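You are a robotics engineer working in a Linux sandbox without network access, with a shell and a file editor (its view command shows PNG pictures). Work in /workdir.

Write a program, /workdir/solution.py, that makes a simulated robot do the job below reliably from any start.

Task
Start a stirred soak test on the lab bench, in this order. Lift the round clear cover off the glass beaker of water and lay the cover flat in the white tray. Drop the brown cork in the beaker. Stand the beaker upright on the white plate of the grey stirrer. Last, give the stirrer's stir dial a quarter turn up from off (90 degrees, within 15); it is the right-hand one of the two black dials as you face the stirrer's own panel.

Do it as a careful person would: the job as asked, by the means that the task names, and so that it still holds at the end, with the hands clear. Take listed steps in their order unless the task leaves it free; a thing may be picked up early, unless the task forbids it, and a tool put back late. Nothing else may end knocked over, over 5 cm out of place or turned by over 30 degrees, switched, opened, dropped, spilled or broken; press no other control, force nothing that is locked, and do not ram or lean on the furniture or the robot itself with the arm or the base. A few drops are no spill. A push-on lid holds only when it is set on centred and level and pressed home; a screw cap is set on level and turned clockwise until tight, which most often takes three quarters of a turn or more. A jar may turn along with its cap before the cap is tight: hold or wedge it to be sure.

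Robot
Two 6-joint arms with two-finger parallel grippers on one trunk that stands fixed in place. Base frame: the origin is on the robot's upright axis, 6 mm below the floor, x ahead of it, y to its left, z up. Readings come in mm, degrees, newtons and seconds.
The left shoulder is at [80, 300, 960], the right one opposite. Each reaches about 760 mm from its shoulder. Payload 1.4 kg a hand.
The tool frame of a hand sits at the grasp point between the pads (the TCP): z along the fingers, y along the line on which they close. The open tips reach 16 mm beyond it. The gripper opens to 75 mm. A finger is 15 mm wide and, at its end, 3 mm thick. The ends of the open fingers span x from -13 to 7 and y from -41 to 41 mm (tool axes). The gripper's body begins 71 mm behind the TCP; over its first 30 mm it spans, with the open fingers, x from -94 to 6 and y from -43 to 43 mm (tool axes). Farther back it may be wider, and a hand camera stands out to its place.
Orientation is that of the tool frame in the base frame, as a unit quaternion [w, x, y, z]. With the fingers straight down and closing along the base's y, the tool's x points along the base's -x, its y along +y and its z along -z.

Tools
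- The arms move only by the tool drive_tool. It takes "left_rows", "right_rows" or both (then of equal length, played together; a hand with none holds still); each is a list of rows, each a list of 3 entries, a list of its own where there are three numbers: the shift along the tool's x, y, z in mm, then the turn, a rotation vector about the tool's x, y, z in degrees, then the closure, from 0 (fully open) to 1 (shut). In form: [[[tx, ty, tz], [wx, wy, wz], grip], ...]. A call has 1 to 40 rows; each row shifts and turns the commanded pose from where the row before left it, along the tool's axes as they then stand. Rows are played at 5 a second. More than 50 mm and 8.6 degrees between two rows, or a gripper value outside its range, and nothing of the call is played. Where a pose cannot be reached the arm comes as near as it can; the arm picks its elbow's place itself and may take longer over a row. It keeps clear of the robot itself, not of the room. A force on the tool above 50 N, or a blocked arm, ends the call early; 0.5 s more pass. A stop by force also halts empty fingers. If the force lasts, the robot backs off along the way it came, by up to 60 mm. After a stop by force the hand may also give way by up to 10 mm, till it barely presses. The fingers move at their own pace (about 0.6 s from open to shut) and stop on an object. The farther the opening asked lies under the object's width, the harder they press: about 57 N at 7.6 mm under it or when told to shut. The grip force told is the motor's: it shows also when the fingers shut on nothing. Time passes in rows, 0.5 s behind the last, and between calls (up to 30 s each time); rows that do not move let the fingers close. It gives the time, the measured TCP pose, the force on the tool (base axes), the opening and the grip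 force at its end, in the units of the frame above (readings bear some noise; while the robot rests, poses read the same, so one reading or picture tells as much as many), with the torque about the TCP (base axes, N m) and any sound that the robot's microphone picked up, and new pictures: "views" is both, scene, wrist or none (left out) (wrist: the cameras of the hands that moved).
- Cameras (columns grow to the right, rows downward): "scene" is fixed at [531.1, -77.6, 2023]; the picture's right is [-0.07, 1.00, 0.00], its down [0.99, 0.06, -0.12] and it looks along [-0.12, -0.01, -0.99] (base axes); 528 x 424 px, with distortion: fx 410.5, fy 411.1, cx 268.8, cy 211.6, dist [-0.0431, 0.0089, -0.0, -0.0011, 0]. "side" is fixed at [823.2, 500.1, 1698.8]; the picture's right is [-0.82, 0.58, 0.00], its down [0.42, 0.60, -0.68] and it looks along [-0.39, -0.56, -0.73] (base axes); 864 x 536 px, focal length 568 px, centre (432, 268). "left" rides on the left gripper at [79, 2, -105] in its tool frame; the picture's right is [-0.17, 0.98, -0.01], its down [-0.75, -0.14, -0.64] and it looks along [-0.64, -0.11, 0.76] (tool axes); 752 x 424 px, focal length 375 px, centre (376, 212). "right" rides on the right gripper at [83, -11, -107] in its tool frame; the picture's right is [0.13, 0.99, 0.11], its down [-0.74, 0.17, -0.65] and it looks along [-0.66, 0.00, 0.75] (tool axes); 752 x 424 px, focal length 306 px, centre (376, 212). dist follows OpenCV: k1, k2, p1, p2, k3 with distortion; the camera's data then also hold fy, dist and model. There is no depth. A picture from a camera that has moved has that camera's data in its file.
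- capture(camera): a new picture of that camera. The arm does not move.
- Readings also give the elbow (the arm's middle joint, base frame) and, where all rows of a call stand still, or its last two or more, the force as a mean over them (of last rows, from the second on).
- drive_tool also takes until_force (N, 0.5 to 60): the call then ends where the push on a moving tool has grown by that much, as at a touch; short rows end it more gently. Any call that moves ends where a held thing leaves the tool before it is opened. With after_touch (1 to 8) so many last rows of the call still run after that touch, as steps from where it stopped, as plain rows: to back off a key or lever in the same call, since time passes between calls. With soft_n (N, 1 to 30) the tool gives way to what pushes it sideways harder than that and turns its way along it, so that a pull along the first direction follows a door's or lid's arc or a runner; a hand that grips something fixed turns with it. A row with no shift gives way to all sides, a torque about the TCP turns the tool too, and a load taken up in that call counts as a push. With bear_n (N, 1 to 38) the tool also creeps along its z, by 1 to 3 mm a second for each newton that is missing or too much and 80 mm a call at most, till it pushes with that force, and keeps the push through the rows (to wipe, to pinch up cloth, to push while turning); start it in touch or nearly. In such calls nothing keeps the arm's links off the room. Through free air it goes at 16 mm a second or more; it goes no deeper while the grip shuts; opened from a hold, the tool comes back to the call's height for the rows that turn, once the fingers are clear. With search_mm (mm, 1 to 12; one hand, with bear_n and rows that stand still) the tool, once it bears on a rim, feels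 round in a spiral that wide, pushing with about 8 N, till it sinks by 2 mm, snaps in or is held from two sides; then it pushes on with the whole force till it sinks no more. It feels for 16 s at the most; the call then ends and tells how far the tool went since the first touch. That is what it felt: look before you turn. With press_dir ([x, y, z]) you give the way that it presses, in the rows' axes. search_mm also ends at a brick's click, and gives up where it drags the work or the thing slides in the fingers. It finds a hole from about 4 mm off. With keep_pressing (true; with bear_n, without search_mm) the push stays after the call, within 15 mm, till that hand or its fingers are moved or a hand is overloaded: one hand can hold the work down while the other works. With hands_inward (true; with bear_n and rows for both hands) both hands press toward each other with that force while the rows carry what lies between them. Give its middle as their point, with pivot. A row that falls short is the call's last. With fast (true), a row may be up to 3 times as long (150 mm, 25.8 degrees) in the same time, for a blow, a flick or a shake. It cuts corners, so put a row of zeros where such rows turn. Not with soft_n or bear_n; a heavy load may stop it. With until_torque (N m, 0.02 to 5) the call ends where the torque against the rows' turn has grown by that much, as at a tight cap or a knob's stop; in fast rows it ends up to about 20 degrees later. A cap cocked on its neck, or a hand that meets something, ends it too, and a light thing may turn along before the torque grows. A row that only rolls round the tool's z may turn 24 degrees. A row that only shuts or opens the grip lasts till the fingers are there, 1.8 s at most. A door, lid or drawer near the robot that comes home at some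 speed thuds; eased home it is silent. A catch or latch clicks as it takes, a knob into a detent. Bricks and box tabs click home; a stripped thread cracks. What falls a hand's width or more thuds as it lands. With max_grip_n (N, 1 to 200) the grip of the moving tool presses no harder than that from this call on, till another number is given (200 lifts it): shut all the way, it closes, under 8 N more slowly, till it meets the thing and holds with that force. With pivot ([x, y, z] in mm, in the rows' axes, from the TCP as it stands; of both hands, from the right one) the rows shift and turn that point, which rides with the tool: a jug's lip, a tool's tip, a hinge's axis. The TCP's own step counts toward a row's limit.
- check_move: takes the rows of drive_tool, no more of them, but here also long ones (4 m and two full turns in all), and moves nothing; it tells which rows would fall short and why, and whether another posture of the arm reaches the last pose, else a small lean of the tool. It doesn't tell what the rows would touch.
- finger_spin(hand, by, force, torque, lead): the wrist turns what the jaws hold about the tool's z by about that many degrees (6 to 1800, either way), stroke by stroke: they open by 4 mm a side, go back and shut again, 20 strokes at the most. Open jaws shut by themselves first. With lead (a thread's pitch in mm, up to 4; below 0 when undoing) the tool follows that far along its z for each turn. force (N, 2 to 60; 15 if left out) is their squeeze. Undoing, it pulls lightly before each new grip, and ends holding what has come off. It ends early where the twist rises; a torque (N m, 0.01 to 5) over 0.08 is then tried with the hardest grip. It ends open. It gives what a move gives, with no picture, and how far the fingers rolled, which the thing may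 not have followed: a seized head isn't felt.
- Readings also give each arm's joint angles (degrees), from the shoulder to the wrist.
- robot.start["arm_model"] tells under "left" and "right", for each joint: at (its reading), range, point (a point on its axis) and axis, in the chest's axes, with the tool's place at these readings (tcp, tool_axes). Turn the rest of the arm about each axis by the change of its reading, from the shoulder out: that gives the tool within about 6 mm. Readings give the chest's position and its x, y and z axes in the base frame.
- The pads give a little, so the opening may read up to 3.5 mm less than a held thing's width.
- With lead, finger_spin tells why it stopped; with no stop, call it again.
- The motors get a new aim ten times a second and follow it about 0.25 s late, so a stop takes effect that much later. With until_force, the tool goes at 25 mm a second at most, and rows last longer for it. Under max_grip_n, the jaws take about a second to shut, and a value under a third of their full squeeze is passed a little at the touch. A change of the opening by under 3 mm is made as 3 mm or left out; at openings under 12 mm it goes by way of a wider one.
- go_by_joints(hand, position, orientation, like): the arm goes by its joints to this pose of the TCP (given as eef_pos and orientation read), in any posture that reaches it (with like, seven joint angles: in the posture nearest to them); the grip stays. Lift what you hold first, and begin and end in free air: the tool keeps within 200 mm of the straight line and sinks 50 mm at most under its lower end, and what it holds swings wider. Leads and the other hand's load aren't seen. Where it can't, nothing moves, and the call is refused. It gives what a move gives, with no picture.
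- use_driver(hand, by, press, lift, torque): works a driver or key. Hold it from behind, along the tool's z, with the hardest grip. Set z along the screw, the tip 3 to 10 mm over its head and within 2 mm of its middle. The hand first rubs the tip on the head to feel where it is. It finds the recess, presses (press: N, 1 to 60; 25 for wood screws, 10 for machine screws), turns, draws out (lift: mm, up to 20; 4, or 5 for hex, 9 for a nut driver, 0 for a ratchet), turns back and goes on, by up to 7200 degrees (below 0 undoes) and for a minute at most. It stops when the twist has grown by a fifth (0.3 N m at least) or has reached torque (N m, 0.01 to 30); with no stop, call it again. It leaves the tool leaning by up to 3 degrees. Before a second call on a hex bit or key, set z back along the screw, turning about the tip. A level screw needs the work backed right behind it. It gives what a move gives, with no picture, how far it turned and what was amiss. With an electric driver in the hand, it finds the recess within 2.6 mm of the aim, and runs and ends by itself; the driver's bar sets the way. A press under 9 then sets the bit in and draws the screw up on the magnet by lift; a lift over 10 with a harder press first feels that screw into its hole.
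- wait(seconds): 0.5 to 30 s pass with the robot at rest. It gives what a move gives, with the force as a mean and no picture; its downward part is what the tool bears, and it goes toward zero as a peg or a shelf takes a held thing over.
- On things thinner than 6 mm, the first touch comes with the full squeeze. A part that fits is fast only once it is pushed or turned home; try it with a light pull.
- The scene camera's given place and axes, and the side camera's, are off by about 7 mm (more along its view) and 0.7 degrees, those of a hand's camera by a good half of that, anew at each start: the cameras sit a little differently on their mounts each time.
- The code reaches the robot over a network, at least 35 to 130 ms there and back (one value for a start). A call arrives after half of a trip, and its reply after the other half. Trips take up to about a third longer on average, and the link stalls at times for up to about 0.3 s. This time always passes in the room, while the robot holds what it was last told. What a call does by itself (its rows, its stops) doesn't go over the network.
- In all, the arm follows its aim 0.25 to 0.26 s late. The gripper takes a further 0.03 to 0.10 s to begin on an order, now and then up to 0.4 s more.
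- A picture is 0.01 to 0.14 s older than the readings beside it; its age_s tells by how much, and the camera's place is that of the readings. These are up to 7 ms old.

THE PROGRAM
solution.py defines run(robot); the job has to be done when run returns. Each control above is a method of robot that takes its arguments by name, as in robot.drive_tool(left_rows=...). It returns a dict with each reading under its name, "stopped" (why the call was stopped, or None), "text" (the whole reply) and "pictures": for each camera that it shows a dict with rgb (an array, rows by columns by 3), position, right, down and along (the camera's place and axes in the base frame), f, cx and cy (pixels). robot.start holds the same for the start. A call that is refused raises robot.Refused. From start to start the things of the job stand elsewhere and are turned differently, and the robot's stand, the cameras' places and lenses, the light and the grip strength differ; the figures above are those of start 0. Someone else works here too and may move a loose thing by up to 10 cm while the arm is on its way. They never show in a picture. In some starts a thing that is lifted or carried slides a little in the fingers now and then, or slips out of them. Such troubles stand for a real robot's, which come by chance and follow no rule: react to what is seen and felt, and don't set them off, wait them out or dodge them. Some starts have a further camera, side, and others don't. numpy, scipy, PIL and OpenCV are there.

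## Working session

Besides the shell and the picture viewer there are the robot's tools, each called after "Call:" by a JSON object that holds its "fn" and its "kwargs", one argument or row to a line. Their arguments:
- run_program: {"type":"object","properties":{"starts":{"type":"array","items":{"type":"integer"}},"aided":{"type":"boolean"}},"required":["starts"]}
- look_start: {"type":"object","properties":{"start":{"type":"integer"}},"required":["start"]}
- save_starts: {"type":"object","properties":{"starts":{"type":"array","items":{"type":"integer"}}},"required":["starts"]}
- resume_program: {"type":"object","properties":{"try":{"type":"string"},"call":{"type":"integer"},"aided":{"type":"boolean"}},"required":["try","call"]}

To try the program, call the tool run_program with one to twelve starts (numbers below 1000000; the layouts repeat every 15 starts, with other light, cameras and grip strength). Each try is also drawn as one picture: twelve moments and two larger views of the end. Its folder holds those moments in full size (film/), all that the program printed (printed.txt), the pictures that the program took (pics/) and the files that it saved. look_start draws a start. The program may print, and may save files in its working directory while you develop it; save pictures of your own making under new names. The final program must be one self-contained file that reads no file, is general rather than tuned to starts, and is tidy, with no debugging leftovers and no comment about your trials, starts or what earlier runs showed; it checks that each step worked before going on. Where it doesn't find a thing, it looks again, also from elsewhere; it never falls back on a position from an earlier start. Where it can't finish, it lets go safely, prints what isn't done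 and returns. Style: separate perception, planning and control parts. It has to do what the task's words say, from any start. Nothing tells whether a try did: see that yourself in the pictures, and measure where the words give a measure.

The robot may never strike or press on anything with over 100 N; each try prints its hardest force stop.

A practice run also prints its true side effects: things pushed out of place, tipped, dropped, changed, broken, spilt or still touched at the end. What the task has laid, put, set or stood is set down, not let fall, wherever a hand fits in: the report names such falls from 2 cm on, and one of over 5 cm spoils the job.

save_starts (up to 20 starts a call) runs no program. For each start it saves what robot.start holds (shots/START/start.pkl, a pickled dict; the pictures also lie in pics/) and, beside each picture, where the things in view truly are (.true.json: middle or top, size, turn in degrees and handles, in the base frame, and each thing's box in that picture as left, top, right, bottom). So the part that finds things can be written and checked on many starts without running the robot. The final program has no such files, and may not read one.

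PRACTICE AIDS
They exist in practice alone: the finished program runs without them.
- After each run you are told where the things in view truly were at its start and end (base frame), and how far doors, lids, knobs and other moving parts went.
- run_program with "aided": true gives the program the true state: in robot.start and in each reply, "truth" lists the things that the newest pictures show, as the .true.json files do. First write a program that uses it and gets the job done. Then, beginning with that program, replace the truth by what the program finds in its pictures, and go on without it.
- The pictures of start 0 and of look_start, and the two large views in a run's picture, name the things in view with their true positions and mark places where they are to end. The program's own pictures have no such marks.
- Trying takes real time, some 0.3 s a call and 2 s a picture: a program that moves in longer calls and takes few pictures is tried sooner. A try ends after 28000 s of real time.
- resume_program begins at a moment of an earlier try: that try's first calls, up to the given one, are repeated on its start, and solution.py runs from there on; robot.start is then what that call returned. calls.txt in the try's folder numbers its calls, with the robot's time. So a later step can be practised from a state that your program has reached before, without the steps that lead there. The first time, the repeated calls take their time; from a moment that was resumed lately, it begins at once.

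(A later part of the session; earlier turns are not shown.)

View /workdir/v/m0.png

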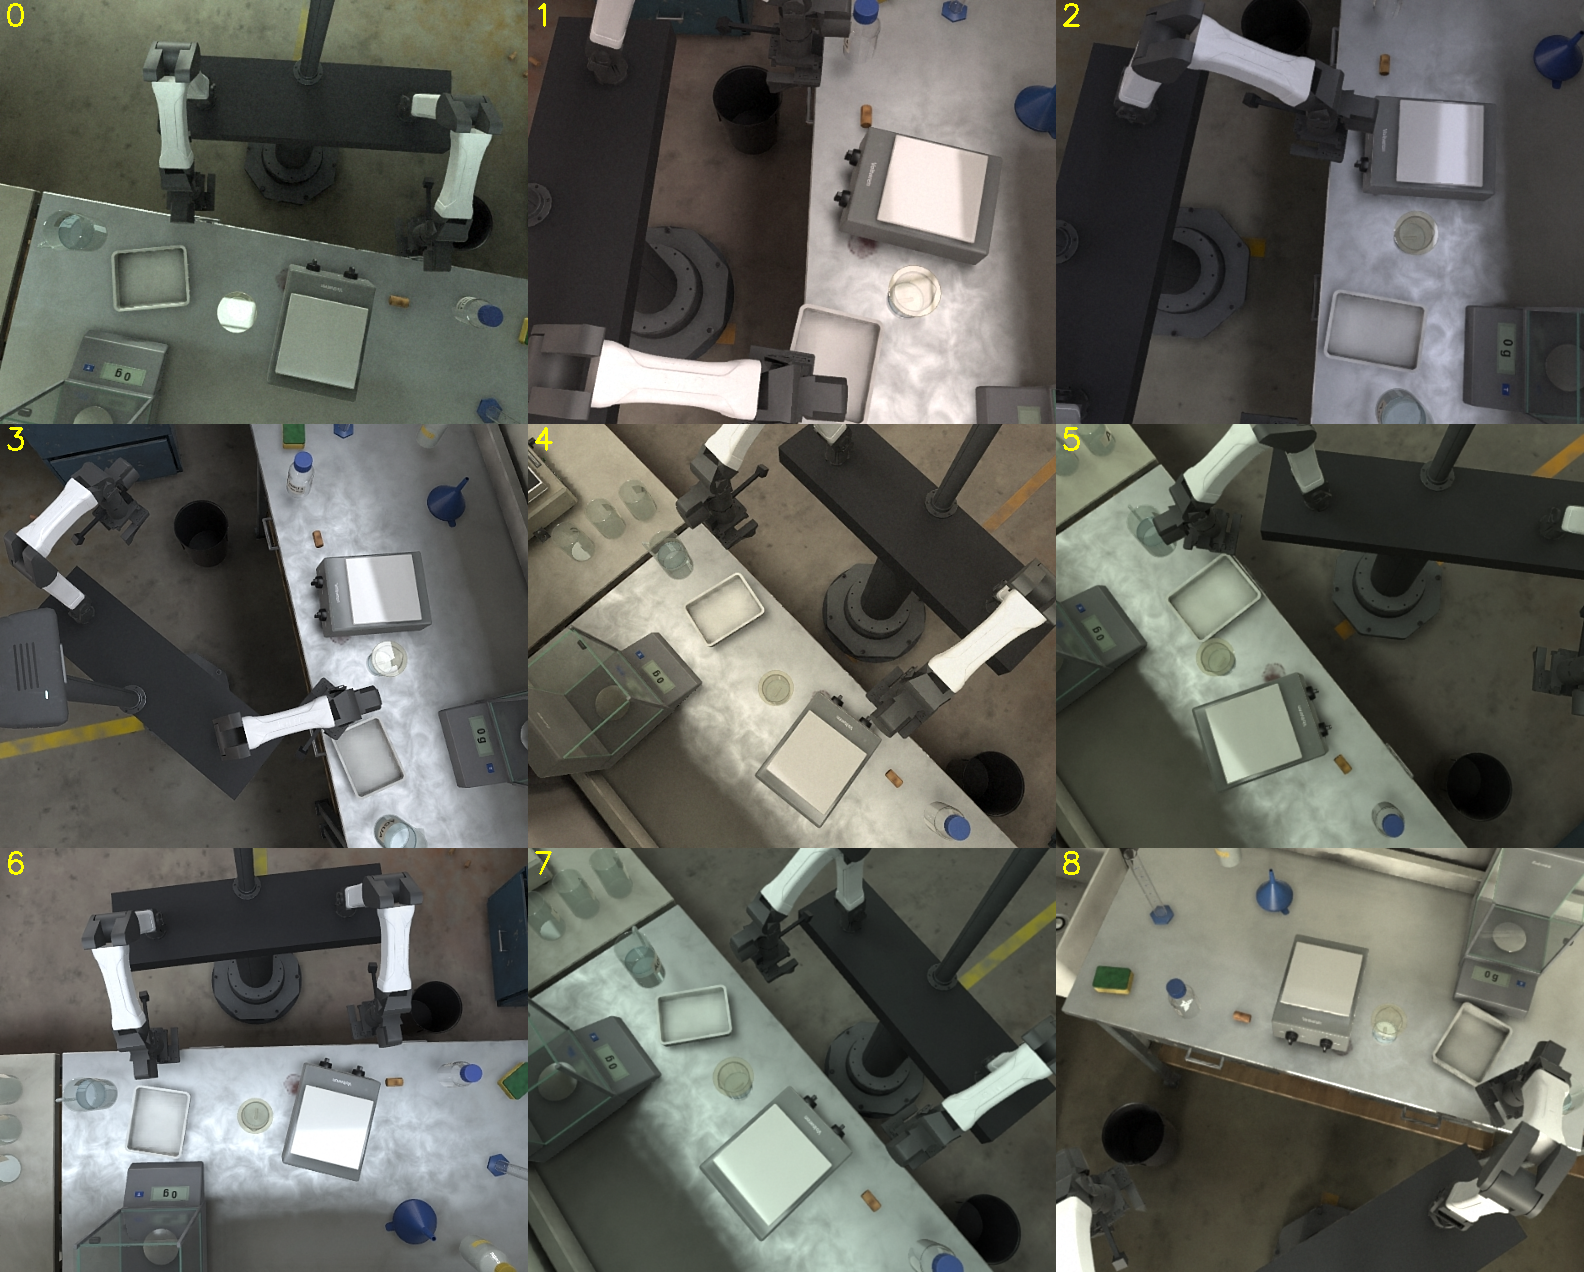

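View /workdir/v/m1.png

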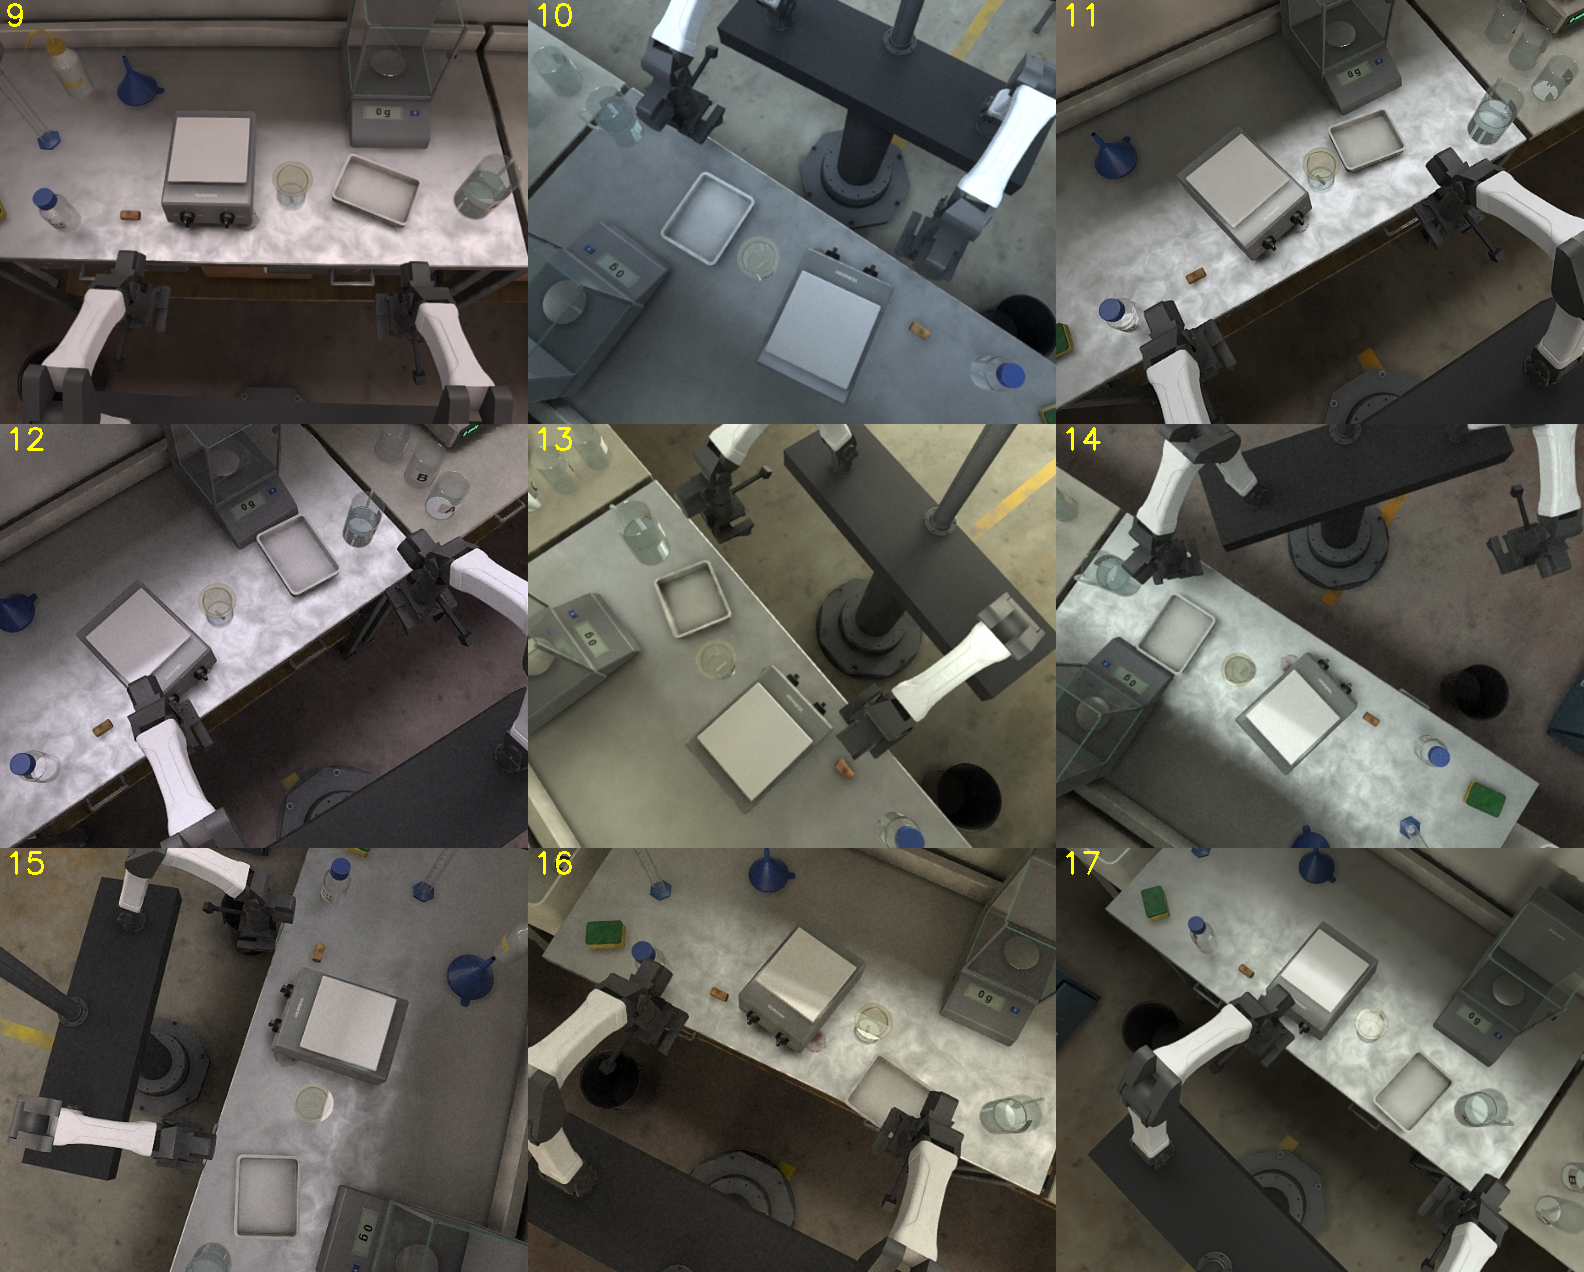

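```bash
cd /workdir; cat > tr.py <<'E'
import json,glob,os
def truth(s):
    T={}
    for f in glob.glob(f'shots/{s}/pics/*.true.json'):
        for t in json.load(open(f))['things']: T[t['name']]=t
    return T
E
python3 -c "
from tr import *
names=set()
for s in range(20): names|=set(truth(s))
print(names)
for n in ['sample pot lid','lab beaker','agglomerate cork','white weighing tray','weighing tray','plate','stirrer plate','stirrer plate stir dial','stirrer plate heat dial']:
    print(n)
    for s in range(20):
        t=truth(s).get(n)
        print(' ',s,*([v for k,v in t.items() if k not in('name','box','moves','handles')] if t else []))
"
```

```text
{'sponge', 'cap', 'agglomerate cork', 'lab balance tare button', 'soak jar', 'wet bench right drawer', 'stirrer plate', 'weighing tray', 'wet bench left drawer', 'measuring cylinder', 'water jug', 'lab bottle', 'balance pan', 'stirrer plate stir dial', 'stirrer plate heat dial', 'sample pot lid', 'white weighing tray', 'lab beaker', 'plate'}
sample pot lid
  0 [644.0, -151.0, 1038.0] [95.0, 95.0, 5.0] -174.0 0 [1035.0, 1040.0]
  1 [658.0, -138.0, 933.0] [86.0, 86.0, 5.0] -169.0 0 [930.0, 935.0]
  2 [651.0, 130.0, 923.0] [84.0, 84.0, 5.0] -167.0 0 [921.0, 925.0]
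  3 [489.0, -512.0, 1059.0] [97.0, 97.0, 5.0] 146.0 0 [1057.0, 1062.0]
  4 [618.0, 82.0, 898.0] [84.0, 84.0, 5.0] -167.0 0 [896.0, 901.0]
  5 [506.0, -473.0, 941.0] [87.0, 87.0, 5.0] 152.0 0 [939.0, 944.0]
  6 [664.0, -49.0, 1009.0] [94.0, 94.0, 5.0] 167.0 0 [1007.0, 1012.0]
  7 [621.0, -50.0, 1018.0] [95.0, 95.0, 5.0] -177.0 0 [1015.0, 1020.0]
  8 [488.0, -419.0, 926.0] [85.0, 85.0, 5.0] 140.0 0 [924.0, 928.0]
  9 [644.0, -41.0, 1039.0] [96.0, 96.0, 5.0] -163.0 0 [1036.0, 1041.0]
  10 [636.0, 12.0, 948.0] [87.0, 87.0, 5.0] 164.0 0 [945.0, 950.0]
  11 [680.0, -127.0, 948.0] [87.0, 87.0, 5.0] -169.0 0 [946.0, 950.0]
  12 [668.0, 83.0, 919.0] [85.0, 85.0, 5.0] -160.0 0 [917.0, 922.0]
  13 [648.0, -3.0, 953.0] [88.0, 88.0, 5.0] -171.0 0 [950.0, 955.0]
  14 [512.0, -480.0, 938.0] [87.0, 87.0, 5.0] 115.0 0 [936.0, 941.0]
  15 [644.0, -151.0, 1038.0] [95.0, 95.0, 5.0] -174.0 0 [1035.0, 1040.0]
  16 [658.0, -138.0, 933.0] [86.0, 86.0, 5.0] -169.0 0 [930.0, 935.0]
  17 [651.0, 130.0, 923.0] [84.0, 84.0, 5.0] -167.0 0 [921.0, 925.0]
  18 [489.0, -512.0, 1059.0] [97.0, 97.0, 5.0] 146.0 0 [1057.0, 1062.0]
  19 [618.0, 82.0, 898.0] [84.0, 84.0, 5.0] -167.0 0 [896.0, 901.0]
lab beaker
  0 [646.0, -151.0, 985.0] [79.0, 75.0, 100.0] -174.0 0 [935.0, 1035.0]
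  1 [660.0, -138.0, 885.0] [71.0, 68.0, 91.0] -169.0 0 [839.0, 930.0]
  2 [653.0, 130.0, 876.0] [70.0, 66.0, 89.0] -167.0 0 [832.0, 921.0]
  3 [491.0, -513.0, 1005.0] [80.0, 76.0, 102.0] 146.0 0 [954.0, 1057.0]
  4 [620.0, 82.0, 852.0] [69.0, 66.0, 88.0] -167.0 0 [808.0, 896.0]
  5 [508.0, -474.0, 893.0] [72.0, 68.0, 91.0] 152.0 0 [848.0, 939.0]
  6 [666.0, -49.0, 958.0] [77.0, 74.0, 99.0] 167.0 0 [908.0, 1007.0]
  7 [623.0, -50.0, 965.0] [78.0, 74.0, 100.0] -177.0 0 [915.0, 1015.0]
  8 [489.0, -420.0, 879.0] [70.0, 67.0, 89.0] 140.0 0 [834.0, 924.0]
  9 [646.0, -40.0, 986.0] [79.0, 75.0, 101.0] -163.0 0 [935.0, 1036.0]
  10 [638.0, 11.0, 899.0] [72.0, 69.0, 92.0] 164.0 0 [853.0, 945.0]
  11 [681.0, -126.0, 900.0] [72.0, 68.0, 91.0] -169.0 0 [854.0, 946.0]
  12 [669.0, 84.0, 872.0] [71.0, 67.0, 90.0] -160.0 0 [827.0, 917.0]
  13 [650.0, -3.0, 904.0] [73.0, 69.0, 93.0] -171.0 0 [858.0, 950.0]
  14 [512.0, -482.0, 890.0] [72.0, 68.0, 91.0] 115.0 0 [845.0, 936.0]
  15 [646.0, -151.0, 985.0] [79.0, 75.0, 100.0] -174.0 0 [935.0, 1035.0]
  16 [660.0, -138.0, 885.0] [71.0, 68.0, 91.0] -169.0 0 [839.0, 930.0]
  17 [653.0, 130.0, 876.0] [70.0, 66.0, 89.0] -167.0 0 [832.0, 921.0]
  18 [491.0, -513.0, 1005.0] [80.0, 76.0, 102.0] 146.0 0 [954.0, 1057.0]
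  19 [620.0, 82.0, 852.0] [69.0, 66.0, 88.0] -167.0 0 [808.0, 896.0]
agglomerate cork
  0 [606.0, 256.0, 947.0] [25.0, 25.0, 46.0] 173.0 90 [933.0, 961.0]
  1 [584.0, 228.0, 851.0] [23.0, 23.0, 42.0] -180.0 90 [838.0, 863.0]
  2 [546.0, 491.0, 843.0] [22.0, 22.0, 41.0] -174.0 90 [830.0, 855.0]
  3 [680.0, -145.0, 967.0] [25.0, 25.0, 47.0] 140.0 90 [953.0, 981.0]
  4 [548.0, 425.0, 819.0] [22.0, 22.0, 41.0] -179.0 90 [807.0, 831.0]
  5 [704.0, -159.0, 859.0] [23.0, 23.0, 42.0] 136.0 90 [846.0, 872.0]
  6 [620.0, 354.0, 920.0] [25.0, 25.0, 46.0] 175.0 90 [907.0, 934.0]
  7 [518.0, 356.0, 928.0] [25.0, 25.0, 46.0] -176.0 90 [914.0, 942.0]
  8 [703.0, -132.0, 845.0] [22.0, 22.0, 41.0] 134.0 90 [833.0, 858.0]
  9 [576.0, 361.0, 948.0] [25.0, 25.0, 47.0] -179.0 90 [934.0, 962.0]
  10 [582.0, 372.0, 865.0] [23.0, 23.0, 43.0] 176.0 90 [852.0, 878.0]
  11 [618.0, 242.0, 865.0] [23.0, 23.0, 42.0] 180.0 90 [853.0, 878.0]
  12 [557.0, 439.0, 838.0] [22.0, 22.0, 42.0] -174.0 90 [826.0, 851.0]
  13 [552.0, 353.0, 869.0] [23.0, 23.0, 43.0] -176.0 90 [856.0, 882.0]
  14 [745.0, -195.0, 856.0] [23.0, 23.0, 42.0] 128.0 90 [843.0, 869.0]
  15 [606.0, 256.0, 947.0] [25.0, 25.0, 46.0] 173.0 90 [933.0, 961.0]
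  16 [584.0, 228.0, 851.0] [23.0, 23.0, 42.0] -180.0 90 [838.0, 863.0]
  17 [546.0, 491.0, 843.0] [22.0, 22.0, 41.0] -174.0 90 [830.0, 855.0]
  18 [680.0, -145.0, 967.0] [25.0, 25.0, 47.0] 140.0 90 [953.0, 981.0]
  19 [548.0, 425.0, 819.0] [22.0, 22.0, 41.0] -179.0 90 [807.0, 831.0]
white weighing tray
  0 [582.0, -381.0, 939.0] [178.0, 138.0] 99.0
  1 [531.0, -255.0, 843.0] [165.0, 135.0] 80.0
  2 [611.0, -62.0, 836.0] [173.0, 120.0] 180.0
  3 [258.0, -638.0, 958.0] [175.0, 135.0] -119.0
  4 [582.0, -172.0, 812.0] [164.0, 123.0] -9.0
  5 [354.0, -518.0, 851.0] [178.0, 135.0] -43.0
  6 [653.0, -326.0, 912.0] [174.0, 146.0] -15.0
  7 [613.0, -276.0, 919.0] [175.0, 129.0] 155.0
  8 [352.0, -585.0, 838.0] [164.0, 126.0] -64.0
  9 [666.0, -257.0, 939.0] [187.0, 130.0] 67.0
  10 [610.0, -145.0, 858.0] [165.0, 130.0] 1.0
  11 [714.0, -281.0, 858.0] [153.0, 121.0] 82.0
  12 [709.0, -160.0, 831.0] [176.0, 130.0] 0.0
  13 [613.0, -185.0, 862.0] [155.0, 134.0] -102.0
  14 [359.0, -622.0, 848.0] [172.0, 133.0] -51.0
  15 [582.0, -381.0, 939.0] [178.0, 138.0] 99.0
  16 [531.0, -255.0, 843.0] [165.0, 135.0] 80.0
  17 [611.0, -62.0, 836.0] [173.0, 120.0] 180.0
  18 [258.0, -638.0, 958.0] [175.0, 135.0] -119.0
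  19 [582.0, -172.0, 812.0] [164.0, 123.0] -9.0
weighing tray
  0 [582.0, -381.0, 951.0] [186.0, 147.0, 31.0] 99.0 0 [935.0, 966.0]
  1 [531.0, -255.0, 853.0] [173.0, 143.0, 28.0] 80.0 0 [839.0, 867.0]
  2 [611.0, -62.0, 847.0] [181.0, 127.0, 29.0] 180.0 0 [832.0, 861.0]
  3 [258.0, -638.0, 970.0] [183.0, 143.0, 31.0] -119.0 0 [954.0, 985.0]
  4 [582.0, -172.0, 822.0] [172.0, 131.0, 28.0] -9.0 0 [808.0, 836.0]
  5 [354.0, -518.0, 861.0] [187.0, 143.0, 27.0] -43.0 0 [848.0, 874.0]
  6 [653.0, -326.0, 923.0] [183.0, 155.0, 31.0] -15.0 0 [908.0, 939.0]
  7 [613.0, -276.0, 930.0] [183.0, 137.0, 30.0] 155.0 0 [915.0, 945.0]
  8 [352.0, -585.0, 849.0] [171.0, 134.0, 30.0] -64.0 0 [834.0, 865.0]
  9 [666.0, -257.0, 951.0] [196.0, 138.0, 31.0] 67.0 0 [935.0, 966.0]
  10 [610.0, -145.0, 869.0] [173.0, 138.0, 31.0] 1.0 0 [853.0, 884.0]
  11 [714.0, -281.0, 868.0] [160.0, 128.0, 27.0] 82.0 0 [854.0, 881.0]
  12 [709.0, -160.0, 841.0] [184.0, 138.0, 29.0] 0.0 0 [827.0, 856.0]
  13 [613.0, -185.0, 873.0] [162.0, 142.0, 31.0] -102.0 0 [858.0, 889.0]
  14 [359.0, -622.0, 859.0] [180.0, 141.0, 29.0] -51.0 0 [845.0, 873.0]
  15 [582.0, -381.0, 951.0] [186.0, 147.0, 31.0] 99.0 0 [935.0, 966.0]
  16 [531.0, -255.0, 853.0] [173.0, 143.0, 28.0] 80.0 0 [839.0, 867.0]
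  17 [611.0, -62.0, 847.0] [181.0, 127.0, 29.0] 180.0 0 [832.0, 861.0]
  18 [258.0, -638.0, 970.0] [183.0, 143.0, 31.0] -119.0 0 [954.0, 985.0]
  19 [582.0, -172.0, 822.0] [172.0, 131.0, 28.0] -9.0 0 [808.0, 836.0]
plate
  0 [698.0, 51.0, 1040.0] [139.0, 139.0] -98.0
  1 [695.0, 48.0, 935.0] [126.0, 126.0] -102.0
  2 [674.0, 312.0, 925.0] [123.0, 123.0] -84.0
  3 [637.0, -387.0, 1062.0] [142.0, 142.0] -137.0
  4 [659.0, 266.0, 901.0] [122.0, 122.0] -79.0
  5 [659.0, -365.0, 944.0] [127.0, 127.0] -153.0
  6 [716.0, 146.0, 1012.0] [137.0, 137.0] -110.0
  7 [656.0, 160.0, 1020.0] [138.0, 138.0] -82.0
  8 [660.0, -339.0, 928.0] [124.0, 124.0] -133.0
  9 [722.0, 162.0, 1041.0] [140.0, 140.0] -89.0
  10 [689.0, 195.0, 950.0] [128.0, 128.0] -84.0
  11 [744.0, 56.0, 950.0] [127.0, 127.0] -77.0
  12 [678.0, 273.0, 922.0] [125.0, 125.0] -73.0
  13 [675.0, 190.0, 955.0] [129.0, 129.0] -82.0
  14 [667.0, -386.0, 941.0] [127.0, 127.0] -155.0
  15 [698.0, 51.0, 1040.0] [139.0, 139.0] -98.0
  16 [695.0, 48.0, 935.0] [126.0, 126.0] -102.0
  17 [674.0, 312.0, 925.0] [123.0, 123.0] -84.0
  18 [637.0, -387.0, 1062.0] [142.0, 142.0] -137.0
  19 [659.0, 266.0, 901.0] [122.0, 122.0] -79.0
stirrer plate
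  0 [682.0, 53.0, 988.0] [211.0, 286.0, 106.0] -98.0 0 [935.0, 1040.0]
  1 [680.0, 51.0, 887.0] [191.0, 259.0, 96.0] -102.0 0 [839.0, 935.0]
  2 [659.0, 310.0, 879.0] [187.0, 253.0, 93.0] -84.0 0 [832.0, 925.0]
  3 [625.0, -374.0, 1008.0] [215.0, 292.0, 108.0] -137.0 0 [954.0, 1062.0]
  4 [645.0, 264.0, 854.0] [185.0, 251.0, 93.0] -79.0 0 [808.0, 901.0]
  5
  6 [701.0, 152.0, 960.0] [208.0, 281.0, 104.0] -110.0 0 [908.0, 1012.0]
  7 [640.0, 158.0, 968.0] [210.0, 284.0, 105.0] -82.0 0 [915.0, 1020.0]
  8
  9 [705.0, 162.0, 988.0] [212.0, 288.0, 106.0] -89.0 0 [935.0, 1041.0]
  10 [674.0, 193.0, 902.0] [193.0, 262.0, 97.0] -84.0 0 [853.0, 950.0]
  11 [729.0, 52.0, 902.0] [192.0, 261.0, 96.0] -77.0 0 [854.0, 950.0]
  12 [664.0, 269.0, 874.0] [189.0, 256.0, 95.0] -73.0 0 [827.0, 922.0]
  13 [661.0, 188.0, 907.0] [195.0, 264.0, 98.0] -82.0 0 [858.0, 955.0]
  14
  15 [682.0, 53.0, 988.0] [211.0, 286.0, 106.0] -98.0 0 [935.0, 1040.0]
  16 [680.0, 51.0, 887.0] [191.0, 259.0, 96.0] -102.0 0 [839.0, 935.0]
  17 [659.0, 310.0, 879.0] [187.0, 253.0, 93.0] -84.0 0 [832.0, 925.0]
  18 [625.0, -374.0, 1008.0] [215.0, 292.0, 108.0] -137.0 0 [954.0, 1062.0]
  19 [645.0, 264.0, 854.0] [185.0, 251.0, 93.0] -79.0 0 [808.0, 901.0]
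stirrer plate stir dial
  0 [527.0, 28.0, 987.0] [0.98, -0.15, -0.15] [538.0, 26.0, 986.0] 0.0 [0.0, 180.0]
  1 [539.0, 36.0, 887.0] [0.97, -0.2, -0.15] [549.0, 34.0, 885.0] 0.0 [0.0, 180.0]
  2 [532.0, 256.0, 878.0] [0.98, 0.1, -0.15] [542.0, 257.0, 877.0] 0.0 [0.0, 180.0]
  3 [486.0, -297.0, 1008.0] [0.68, -0.72, -0.15] [494.0, -305.0, 1006.0] 0.0 [0.0, 180.0]
  4 [525.0, 199.0, 854.0] [0.97, 0.18, -0.15] [534.0, 201.0, 853.0] 0.0 [0.0, 180.0]
  5 [553.0, -250.0, 895.0] [0.44, -0.88, -0.15] [558.0, -259.0, 894.0] 0.0 [0.0, 180.0]
  6 [547.0, 159.0, 960.0] [0.93, -0.35, -0.15] [557.0, 156.0, 958.0] 0.0 [0.0, 180.0]
  7 [500.0, 92.0, 967.0] [0.98, 0.13, -0.15] [511.0, 93.0, 966.0] 0.0 [0.0, 180.0]
  8 [523.0, -269.0, 881.0] [0.72, -0.68, -0.15] [530.0, -276.0, 879.0] 0.0 [0.0, 180.0]
  9 [556.0, 112.0, 988.0] [0.99, 0.01, -0.15] [567.0, 112.0, 986.0] 0.0 [0.0, 180.0]
  10 [543.0, 135.0, 901.0] [0.98, 0.11, -0.15] [553.0, 136.0, 900.0] 0.0 [0.0, 180.0]
  11 [607.0, -22.0, 902.0] [0.96, 0.23, -0.15] [617.0, -19.0, 900.0] 0.0 [0.0, 180.0]
  12 [548.0, 190.0, 874.0] [0.95, 0.28, -0.15] [558.0, 193.0, 872.0] 0.0 [0.0, 180.0]
  13 [530.0, 127.0, 906.0] [0.98, 0.13, -0.15] [540.0, 128.0, 905.0] 0.0 [0.0, 180.0]
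  14 [565.0, -267.0, 892.0] [0.42, -0.9, -0.15] [569.0, -277.0, 891.0] 0.0 [0.0, 180.0]
  15 [527.0, 28.0, 987.0] [0.98, -0.15, -0.15] [538.0, 26.0, 986.0] 0.0 [0.0, 180.0]
  16 [539.0, 36.0, 887.0] [0.97, -0.2, -0.15] [549.0, 34.0, 885.0] 0.0 [0.0, 180.0]
  17 [532.0, 256.0, 878.0] [0.98, 0.1, -0.15] [542.0, 257.0, 877.0] 0.0 [0.0, 180.0]
  18 [486.0, -297.0, 1008.0] [0.68, -0.72, -0.15] [494.0, -305.0, 1006.0] 0.0 [0.0, 180.0]
  19 [525.0, 199.0, 854.0] [0.97, 0.18, -0.15] [534.0, 201.0, 853.0] 0.0 [0.0, 180.0]
stirrer plate heat dial
  0 [541.0, 122.0, 987.0] [-0.98, 0.15, 0.15] [552.0, 120.0, 986.0] 270.0 [270.0, 0.0]
  1 [557.0, 120.0, 887.0] [-0.97, 0.2, 0.15] [567.0, 118.0, 885.0] 270.0 [270.0, 0.0]
  2 [524.0, 339.0, 878.0] [-0.98, -0.1, 0.15] [534.0, 340.0, 877.0] 270.0 [270.0, 0.0]
  3 [556.0, -231.0, 1008.0] [-0.68, 0.72, 0.15] [564.0, -239.0, 1006.0] 270.0 [270.0, 0.0]
  4 [509.0, 281.0, 854.0] [-0.97, -0.18, 0.15] [519.0, 282.0, 853.0] 270.0 [270.0, 0.0]
  5
  6 [580.0, 247.0, 960.0] [-0.93, 0.35, 0.15] [590.0, 243.0, 958.0] 270.0 [270.0, 0.0]
  7 [487.0, 185.0, 967.0] [-0.98, -0.13, 0.15] [498.0, 187.0, 966.0] 270.0 [270.0, 0.0]
  8
  9 [555.0, 207.0, 988.0] [-0.99, -0.01, 0.15] [566.0, 207.0, 986.0] 270.0 [270.0, 0.0]
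  10 [534.0, 222.0, 901.0] [-0.98, -0.11, 0.15] [544.0, 223.0, 900.0] 270.0 [270.0, 0.0]
  11 [587.0, 63.0, 902.0] [-0.96, -0.23, 0.15] [597.0, 65.0, 900.0] 270.0 [270.0, 0.0]
  12 [524.0, 271.0, 874.0] [-0.95, -0.28, 0.15] [533.0, 274.0, 872.0] 270.0 [270.0, 0.0]
  13 [518.0, 214.0, 906.0] [-0.98, -0.13, 0.15] [529.0, 215.0, 905.0] 270.0 [270.0, 0.0]
  14
  15 [541.0, 122.0, 987.0] [-0.98, 0.15, 0.15] [552.0, 120.0, 986.0] 270.0 [270.0, 0.0]
  16 [557.0, 120.0, 887.0] [-0.97, 0.2, 0.15] [567.0, 118.0, 885.0] 270.0 [270.0, 0.0]
  17 [524.0, 339.0, 878.0] [-0.98, -0.1, 0.15] [534.0, 340.0, 877.0] 270.0 [270.0, 0.0]
  18 [556.0, -231.0, 1008.0] [-0.68, 0.72, 0.15] [564.0, -239.0, 1006.0] 270.0 [270.0, 0.0]
  19 [509.0, 281.0, 854.0] [-0.97, -0.18, 0.15] [519.0, 282.0, 853.0] 270.0 [270.0, 0.0]
```

```bash
cd /workdir; mkdir -p src; cat > src/kin.py <<'E'
import numpy as np, cv2, pickle, time
from scipy.spatial.transform import Rotation as Rot

UP = np.array([0.0, 0.0, 1.0])

def unit(v):
    v = np.asarray(v, float)
    return v / np.linalg.norm(v)

def turn(axis, degrees):
    return cv2.Rodrigues(unit(axis) * np.radians(degrees))[0]

def rotvec(R):
    return np.degrees(Rot.from_matrix(R).as_rotvec())

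def tool_axes(yaw, pitch, roll=0.0):
    level = np.array([[0.0, 0, 1], [0, 1, 0], [-1, 0, 0]])
    return turn(UP, yaw) @ turn([0, 1, 0], pitch) @ level @ turn(UP, roll)

class Kin:
    def __init__(self, model, chest):
        self.at = np.array(model['at']); self.range = np.array(model['range'])
        self.P = np.array(model['point']) + chest; self.A = np.array(model['axis'])
        self.tcp = np.array(model['tcp']) + chest
        self.R0 = Rot.from_matrix(np.array(model['tool_axes']).T).as_matrix()
        self.ref = np.array([0, 0, 0, 90, 0, 90, 0.])
        p, R, P, A = self.fk(self.ref, True)
        self.base = P[0]
        self.sh = np.array([P[1][0] - P[0][0], P[1][2]])
        up, fo = P[3] - P[1], P[4] - P[3]
        self.l1, self.l2 = np.linalg.norm(up), np.linalg.norm(fo)
        self.a1, self.a2 = np.degrees(np.arctan2(up[0], up[2])), np.degrees(np.arctan2(fo[0], fo[2]))
        W = P[6] + A[6] * ((P[5] - P[6]) @ A[6])
        self.link = (W - P[4])[[0, 2]]
        self.off = R.T @ (p - W)
        self.sign = np.sign([A[0][2], A[5][2], A[6][0]])
    def fk(self, q, full=False):
        R, t = np.eye(3), np.zeros(3); Ps, As = [], []
        for P, A, d in zip(self.P, self.A, np.asarray(q) - self.at):
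            Ps.append(R @ P + t); As.append(R @ A)
            if A.any():
                r = turn(A, d); t = t + R @ (P - r @ P); R = R @ r
        if full: return R @ self.tcp + t, R @ self.R0, np.array(Ps), np.array(As)
        return R @ self.tcp + t, R @ self.R0
    def ik(self, p, R):
        W = p - R @ self.off
        d = W - self.base
        az = np.degrees(np.arctan2(d[1], d[0]))
        L = turn(UP, -az) @ R
        z = L[:, 2]
        pitch = np.arctan2(-z[2], z[0]); yaw = np.degrees(np.arcsin(np.clip(z[1], -1, 1)))
        c, s = np.cos(pitch), np.sin(pitch)
        x0 = np.array([-s, 0, -c])
        roll = np.degrees(np.arctan2(np.cross(x0, L[:, 0]) @ z, x0 @ L[:, 0]))
        r = np.hypot(d[0], d[1]) - self.sh[0] - (c * self.link[0] + s * self.link[1])
        h = W[2] - self.sh[1] - (-s * self.link[0] + c * self.link[1])
        k = (r * r + h * h - self.l1 ** 2 - self.l2 ** 2) / (2 * self.l1 * self.l2)
        if abs(k) > 1: return None
        bend = np.arccos(k)
        lean = np.degrees(np.arctan2(r, h) - np.arctan2(self.l2 * np.sin(bend), self.l1 + self.l2 * k))
        q2 = lean - self.a1
        q4 = 90 + np.degrees(bend) - (self.a2 - self.a1)
        q5 = np.degrees(pitch) - q2 - (q4 - 90)
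        return np.array([az * self.sign[0], q2, 0, q4, q5, 90 + yaw * self.sign[1], roll * self.sign[2]])
    def margin(self, p, R):
        q = self.ik(p, R)
        if q is None: return -99.0
        m = np.minimum(q - self.range[:, 0], self.range[:, 1] - q)
        return float(np.delete(m, 2).min())
E
cat > t1.py <<'E'
exec(open('src/kin.py').read())
np.set_printoptions(precision=2,suppress=True)
for s in (0,3,5):
  d=pickle.load(open(f'shots/{s}/start.pkl','rb'))
  for h in ('left','right'):
    K=Kin(d['arm_model'][h],np.array(d['chest position']))
    print(K.base,K.sh,K.l1,K.l2,K.a1,K.a2,K.link,K.off,K.sign)
    q=np.array([20,30,0,70,-20,60,50.])
    print(K.ik(*K.fk(q)), rotvec(K.fk(K.ref)[1]@tool_axes(0,0).T))
E
python3 t1.py
```

```text
[ 59.9 300.  919. ] [ 20.  959.9] 263.9925377733243 252.1936954009754 -0.002781331718728947 76.23530999722327 [74.01  0.08] [ 44.02  -0.04 166.33] [-1.  1. -1.]
[ 20.    29.99   0.    70.01 -20.01  59.99  50.  ] [ 0.   -0.01 -0.01]
[  59.9 -300.   919. ] [ 20.  959.9] 264.007537771178 252.24989593654934 -0.0068986268810779915 76.22758648787503 [74.02  0.  ] [ 44.03   0.08 166.34] [ 1. -1.  1.]
[ 20.    30.     0.    70.   -20.02  60.    50.01] [ 0.01 -0.01  0.  ]
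[ 60.2 300.  919. ] [ 20.  959.9] 264.04336765008895 252.186320009631 0.004730684059546603 76.24759466810129 [73.98  0.03] [ 44.01   0.01 166.35] [-1.  1. -1.]
[ 19.99  30.     0.    70.   -20.    60.    50.  ] [-0.    0.    0.01]
[  60.2 -300.   919. ] [ 20.04 959.9 ] 263.9700361783512 252.1866570617883 -0.0001322568408718252 76.2457363371741 [73.98  0.04] [ 43.97   0.05 166.24] [ 1. -1.  1.]
[ 20.    30.01   0.    69.99 -19.99  60.    50.  ] [ 0.  0. -0.]
[ 59.9 300.1 919.1] [ 20. 960.] 264.0353953544867 252.18267188686835 0.005846631899969683 76.24651524840122 [74.   -0.02] [ 43.97   0.03 166.29] [-1.  1. -1.]
[ 20.    30.     0.    70.   -19.99  60.    50.  ] [ 0.    0.01 -0.  ]
[  59.9 -299.9  919.1] [ 20.01 960.  ] 264.0404514463645 252.20907993171053 -0.002452415925104104 76.2506798426525 [74.07  0.06] [ 44.07   0.05 166.23] [ 1. -1.  1.]
[ 20.    29.99   0.    70.01 -20.01  60.    50.  ] [-0. -0.  0.]
```

```bash
cd /workdir; cat > src/xarm.py <<'E'
np.set_printoptions(precision=1, suppress=True, linewidth=200)
def quat(q): return Rot.from_quat([q[1], q[2], q[3], q[0]]).as_matrix()
LOG = []
class Arm:
    def __init__(s, robot, hand):
        s.robot, s.hand = robot, hand
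        st = robot.start
        s.K = Kin(st['arm_model'][hand], np.array(st['chest position'])) if 'arm_model' in st else None
        s.read(st); s.cp, s.cR = s.p.copy(), s.R.copy(); s.grip = 1 - s.opening / 75
        s.grip = min(max(s.grip, 0), 1)
    def read(s, r):
        s.r = r; h = s.hand
        s.p = np.array(r[h + '_eef_pos']); s.R = quat(r[h + '_orientation']); s.opening = r[h + '_opening']
        s.F = np.array(r[h + '_force']); s.q = np.array(r[h + '_joint angles'])
    def go(s, p=None, R=None, grip=None, step=30, ang=8, hold=0, tag='', **kw):
        p = s.cp if p is None else np.asarray(p, float); R = s.cR if R is None else R
        if grip is not None: s.grip = grip
        w = rotvec(s.cR.T @ R)
        n = int(max(1, np.ceil(np.linalg.norm(p - s.cp) / step), np.ceil(np.linalg.norm(w) / ang)))
        rows = []; Rc = s.cR; dR = Rot.from_rotvec(np.radians(w / n)).as_matrix()
        for i in range(n):
            rows.append([(Rc.T @ (p - s.cp) / n).tolist(), (w / n).tolist(), float(s.grip)]); Rc = Rc @ dR
        rows += [[[0, 0, 0], [0, 0, 0], float(s.grip)]] * hold
        for i in range(0, len(rows), 40):
            r = s.robot.drive_tool(**{s.hand + '_rows': rows[i:i + 40]}, **kw); s.read(r)
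            if r['stopped']: break
        s.cp, s.cR = p, R
        print(tag, s.hand, 'cmd', p, 'err', s.p - p, 'rot', rotvec(s.R @ R.T), 'F', s.F, 'open', s.opening, r[s.hand + '_gripper_force'], 'stop', r['stopped'], 'q', s.q.round())
        if r['stopped']: print(r['text']); s.cp, s.cR = s.p.copy(), s.R.copy()
        return r
    def snap(s, tag, cam=None):
        cam = cam or s.hand
        r = s.robot.capture(camera=cam)
        LOG.append(dict(tag=tag, cam=cam, pic=r['pictures'][cam], p=s.p, R=s.R, q=s.q, truth=r.get('truth'), opening=s.opening))
        pickle.dump(LOG, open('log.pkl', 'wb'))
        return r
E
cat > src/x1.py <<'E'
def run(robot):
    L, R = Arm(robot, 'left'), Arm(robot, 'right')
    print(robot.start.keys()); print(str(robot.start['truth'])[:600])
    L.go([330, 300, 1030]); L.go([400, 300, 1120], tool_axes(0, 70))
    R.go([300, -300, 1030]); r = R.go([400, -230, 1120], tool_axes(14, 70))
    print(r['text']); print(r.keys())
    r = R.snap('over'); print(r['text']); print(r.keys())
    R.go(); R.go()
    B = np.array([644, -151, 1038.]); d = turn(UP, 14) @ [1, 0, 0]
    R.go(B - 130 * d + [0, 0, 70], tool_axes(14, 60)); R.snap('b1')
    R.go(B - 60 * d + [0, 0, 70], tool_axes(14, 50)); R.snap('b2')
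    R.go(B - 130 * d + [0, 0, 30], tool_axes(14, 60)); 
    R.go(B - 90 * d + [0, 0, 0], tool_axes(14, 55)); R.snap('b3')
    R.go(B - 150 * d + [0, 0, 20], tool_axes(14, 30, -90)); R.snap('b4')
    R.go(B - 150 * d + [0, 0, 0], tool_axes(14, 0, -90)); R.snap('b5')
    R.go(B - 80 * d + [0, 0, 0], tool_axes(14, 0, -90), grip=0.5); R.snap('b6'); R.snap('s', 'side'); R.snap('s', 'scene')
    R.go(B - 80 * d + [0, 0, 50], tool_axes(14, 0, -90), grip=1); R.snap('b7'); R.snap('s', 'side')
    R.go(B - 200 * d + [0, 0, 50], tool_axes(0, 0, -90), grip=1)
    D = np.array([527, 28, 987.]); d = turn(UP, -28) @ [1, 0, 0]
    L.go(D - 150 * d + [0, 0, 70], tool_axes(-28, 55)); L.snap('d1')
    L.go(D - 70 * d + [0, 0, 40], tool_axes(-15, 45)); L.snap('d2'); L.snap('s', 'side')
    L.go(D - 150 * d + [0, 0, 90], tool_axes(-80, 45)); L.snap('d3')
    L.go([520, 265, 1030], tool_axes(-5, 65)); L.snap('c1')
E
cat src/kin.py src/xarm.py src/x1.py > solution.py
```

```text
(no output)
```

Call:
{"fn": "run_program", "kwargs": {
  "starts": [0],
  "aided": true
}}

```text
start 0: the program ran to its end; ended at 30 s after 35 calls; force stops 2, the hardest at 73 N; side effects: none; picture: runs/002_start0/film.png
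truly, at the start (base frame, mm): sample pot lid middle [644.0, -151.0, 1038.0], turned -174.0 degrees; white weighing tray top [582.0, -381.0, 939.0], turned 99.0 degrees; agglomerate cork middle [606.0, 256.0, 947.0], turned 173.0 degrees; lab beaker middle [646.0, -151.0, 985.0], turned -174.0 degrees; plate top [698.0, 51.0, 1040.0], turned -98.0 degrees; stirrer plate stir dial middle [527.0, 28.0, 987.0], turned to 0.0 degrees (shut 0.0, open 180.0); stirrer plate heat dial middle [541.0, 122.0, 987.0], turned to 270.0 degrees (shut 270.0, open 0.0); lab bottle middle [618.0, 432.0, 1003.0], turned -48.0 degrees; weighing tray middle [582.0, -381.0, 951.0], turned 99.0 degrees; wet bench left drawer middle [693.0, 346.0, 816.0], slid to 0.0 (shut 0.0, open 350.0); wet bench right drawer middle [613.0, -313.0, 816.0], slid to -0.0 (shut 0.0, open 350.0); cap middle [618.0, 432.0, 1064.0], turned -48.0 degrees; water jug middle [490.0, -572.0, 1012.0], turned -57.0 degrees; stirrer plate middle [682.0, 53.0, 988.0], turned -98.0 degrees; sponge middle [675.0, 632.0, 952.0]
truly, at the end (base frame, mm): sample pot lid middle [644.0, -151.0, 1038.0], turned -174.0 degrees; white weighing tray top [582.0, -381.0, 939.0], turned 99.0 degrees; agglomerate cork middle [606.0, 256.0, 947.0], turned 173.0 degrees; lab beaker middle [646.0, -151.0, 985.0], turned -174.0 degrees; plate top [698.0, 51.0, 1040.0], turned -98.0 degrees; stirrer plate stir dial middle [527.0, 28.0, 987.0], turned to 0.0 degrees (shut 0.0, open 180.0); stirrer plate heat dial middle [541.0, 122.0, 987.0], turned to 270.0 degrees (shut 270.0, open 0.0); weighing tray middle [582.0, -381.0, 951.0], turned 99.0 degrees; lab bottle middle [618.0, 432.0, 1003.0], turned -48.0 degrees; wet bench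 left drawer middle [693.0, 346.0, 816.0], slid to 0.0 (shut 0.0, open 350.0); cap middle [618.0, 432.0, 1064.0], turned -48.0 degrees; wet bench right drawer middle [613.0, -313.0, 816.0], slid to -0.0 (shut 0.0, open 350.0); stirrer plate middle [682.0, 53.0, 988.0], turned -98.0 degrees; water jug middle [490.0, -572.0, 1012.0], turned -57.0 degrees
truly, parts that move: stirrer plate stir dial turns from 0 (shut) to 180 (open) degrees: 0 at the start, 0 to 0 on the way, 0 at the end; stirrer plate heat dial turns from 270 (shut) to 0 (open) degrees: 270 at the start, 270 to 270 on the way, 270 at the end; wet bench left drawer slides from 0 (shut) to 350 (open) mm: 0 at the start, 0 to 0 on the way, 0 at the end; wet bench right drawer slides from 0 (shut) to 350 (open) mm: -0 at the start, -0 to -0 on the way, -0 at the end; lab balance tare button slides from 0 (shut) to 2 (open) mm: -0 at the start, -0 to -0 on the way, -0 at the end
11.5, -86.2]
right_elbow: [71.0, -294.8, 1224.1]
right joints allow a turn about the tool's z of: [210.0, -30.0]
chest position: [-0.0, 0.0, 960.0]
chest axes: [[1.0, 0.0, 0.0001], [0.0, 1.0, 0.0], [-0.0001, 0.0, 1.0]]
stops so far: 1, the hardest at 60 N
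stopped in row 2 (right hand): the force on the tool passed its limit at 60 N (the readings are from after the stop); the commanded pose is now the measured one
 right cmd [ 566.4 -170.4 1088. ] err [-157.4  -82.6 -150.3] rot [ -4.5  17.4 -14.4] F [-7.3  1.8  4.9] open 4.9 0.2 stop stopped in row 4 (right hand): the force on the tool passed its limit at 73 N (the readings are from after the stop); the commanded pose is now the measured one q [ 26.  -3.   0. 164. -51. 116. -84.]
clock: 18.9
left_eef_pos: [330.6, 301.2, 1024.1]
left_orientation: [-0.01, -0.002, 1.0, 0.0]
left_force: [-0.5, -0.1, -0.5]
left_torque: [-0.05, -0.01, -0.01]
left_opening: 75.0
left_gripper_force: 0.0
left_joint angles: [-0.2, 11.1, 0.0, 82.5, 87.5, 90.0, 0.0]
left_elbow: [131.1, 300.0, 1219.1]
right_eef_pos: [409.0, -253.0, 937.7]
right_orientation: [-0.404, 0.579, -0.563, 0.429]
right_force: [-7.3, 1.8, 4.9]
right_torque: [-0.06, 0.06, -0.1]
right_opening: 4.9
right_gripper_force: 0.2
right_joint angles: [26.1, -3.2, 0.0, 164.0, -50.9, 115.6, -83.7]
right_elbow: [65.1, -298.0, 1224.0]
right joints allow a turn about the tool's z of: [210.0, -30.0]
chest position: [-0.0, 0.0, 960.0]
chest axes: [[1.0, 0.0001, 0.0002], [-0.0001, 1.0, 0.0], [-0.0002, 0.0, 1.0]]
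stops so far: 2, the hardest at 73 N
stopped in row 4 (right hand): the force on the tool passed its limit at 73 N (the readings are from after the stop); the commanded pose is now the measured one
 right cmd [ 449.9 -199.4 1088. ] err [-0.4  3.2  0. ] rot [ 0.7 -0.2  2.3] F [-0.3 -1.3 -3.8] open 0.0 43.0 stop None q [ 32. -10.   0. 146. -46. 120. -89.]
 left cmd [ 394.6   98.4 1057. ] err [-91.9   1.  -88.9] rot [-0.1 20.6  0.3] F [1.6 1.3 1.6] open 75.0 0.2 stop None q [ 34.   2.   0. 105.  55.  83.  11.]
 left cmd [ 465.2   60.9 1027. ] err [-107.7    0.3 -107.8] rot [-0.7 20.6  0.1] F [-2.1  2.8  1.4] open 75.0 0.1 stop None q [ 38.  11.   0. 108.  36.  95.  24.]
 left cmd [ 394.6   98.4 1077. ] err [-86.    1.1 -92.7] rot [ 0.1 20.9  0.4] F [-5.9 -1.2 -2.3] open 75.0 0.2 stop None q [ 22.   5.   0. 103.  61.  46. -45.]
 left cmd [ 520.  265. 1030.] err [-112.    -1.3 -131.1] rot [-0.5 20.7 -0.7] F [-6.1  0.7 -0.3] open 75.0 0.0 stop None q [ 5. 25.  0. 93. 58. 88. -0.]
```

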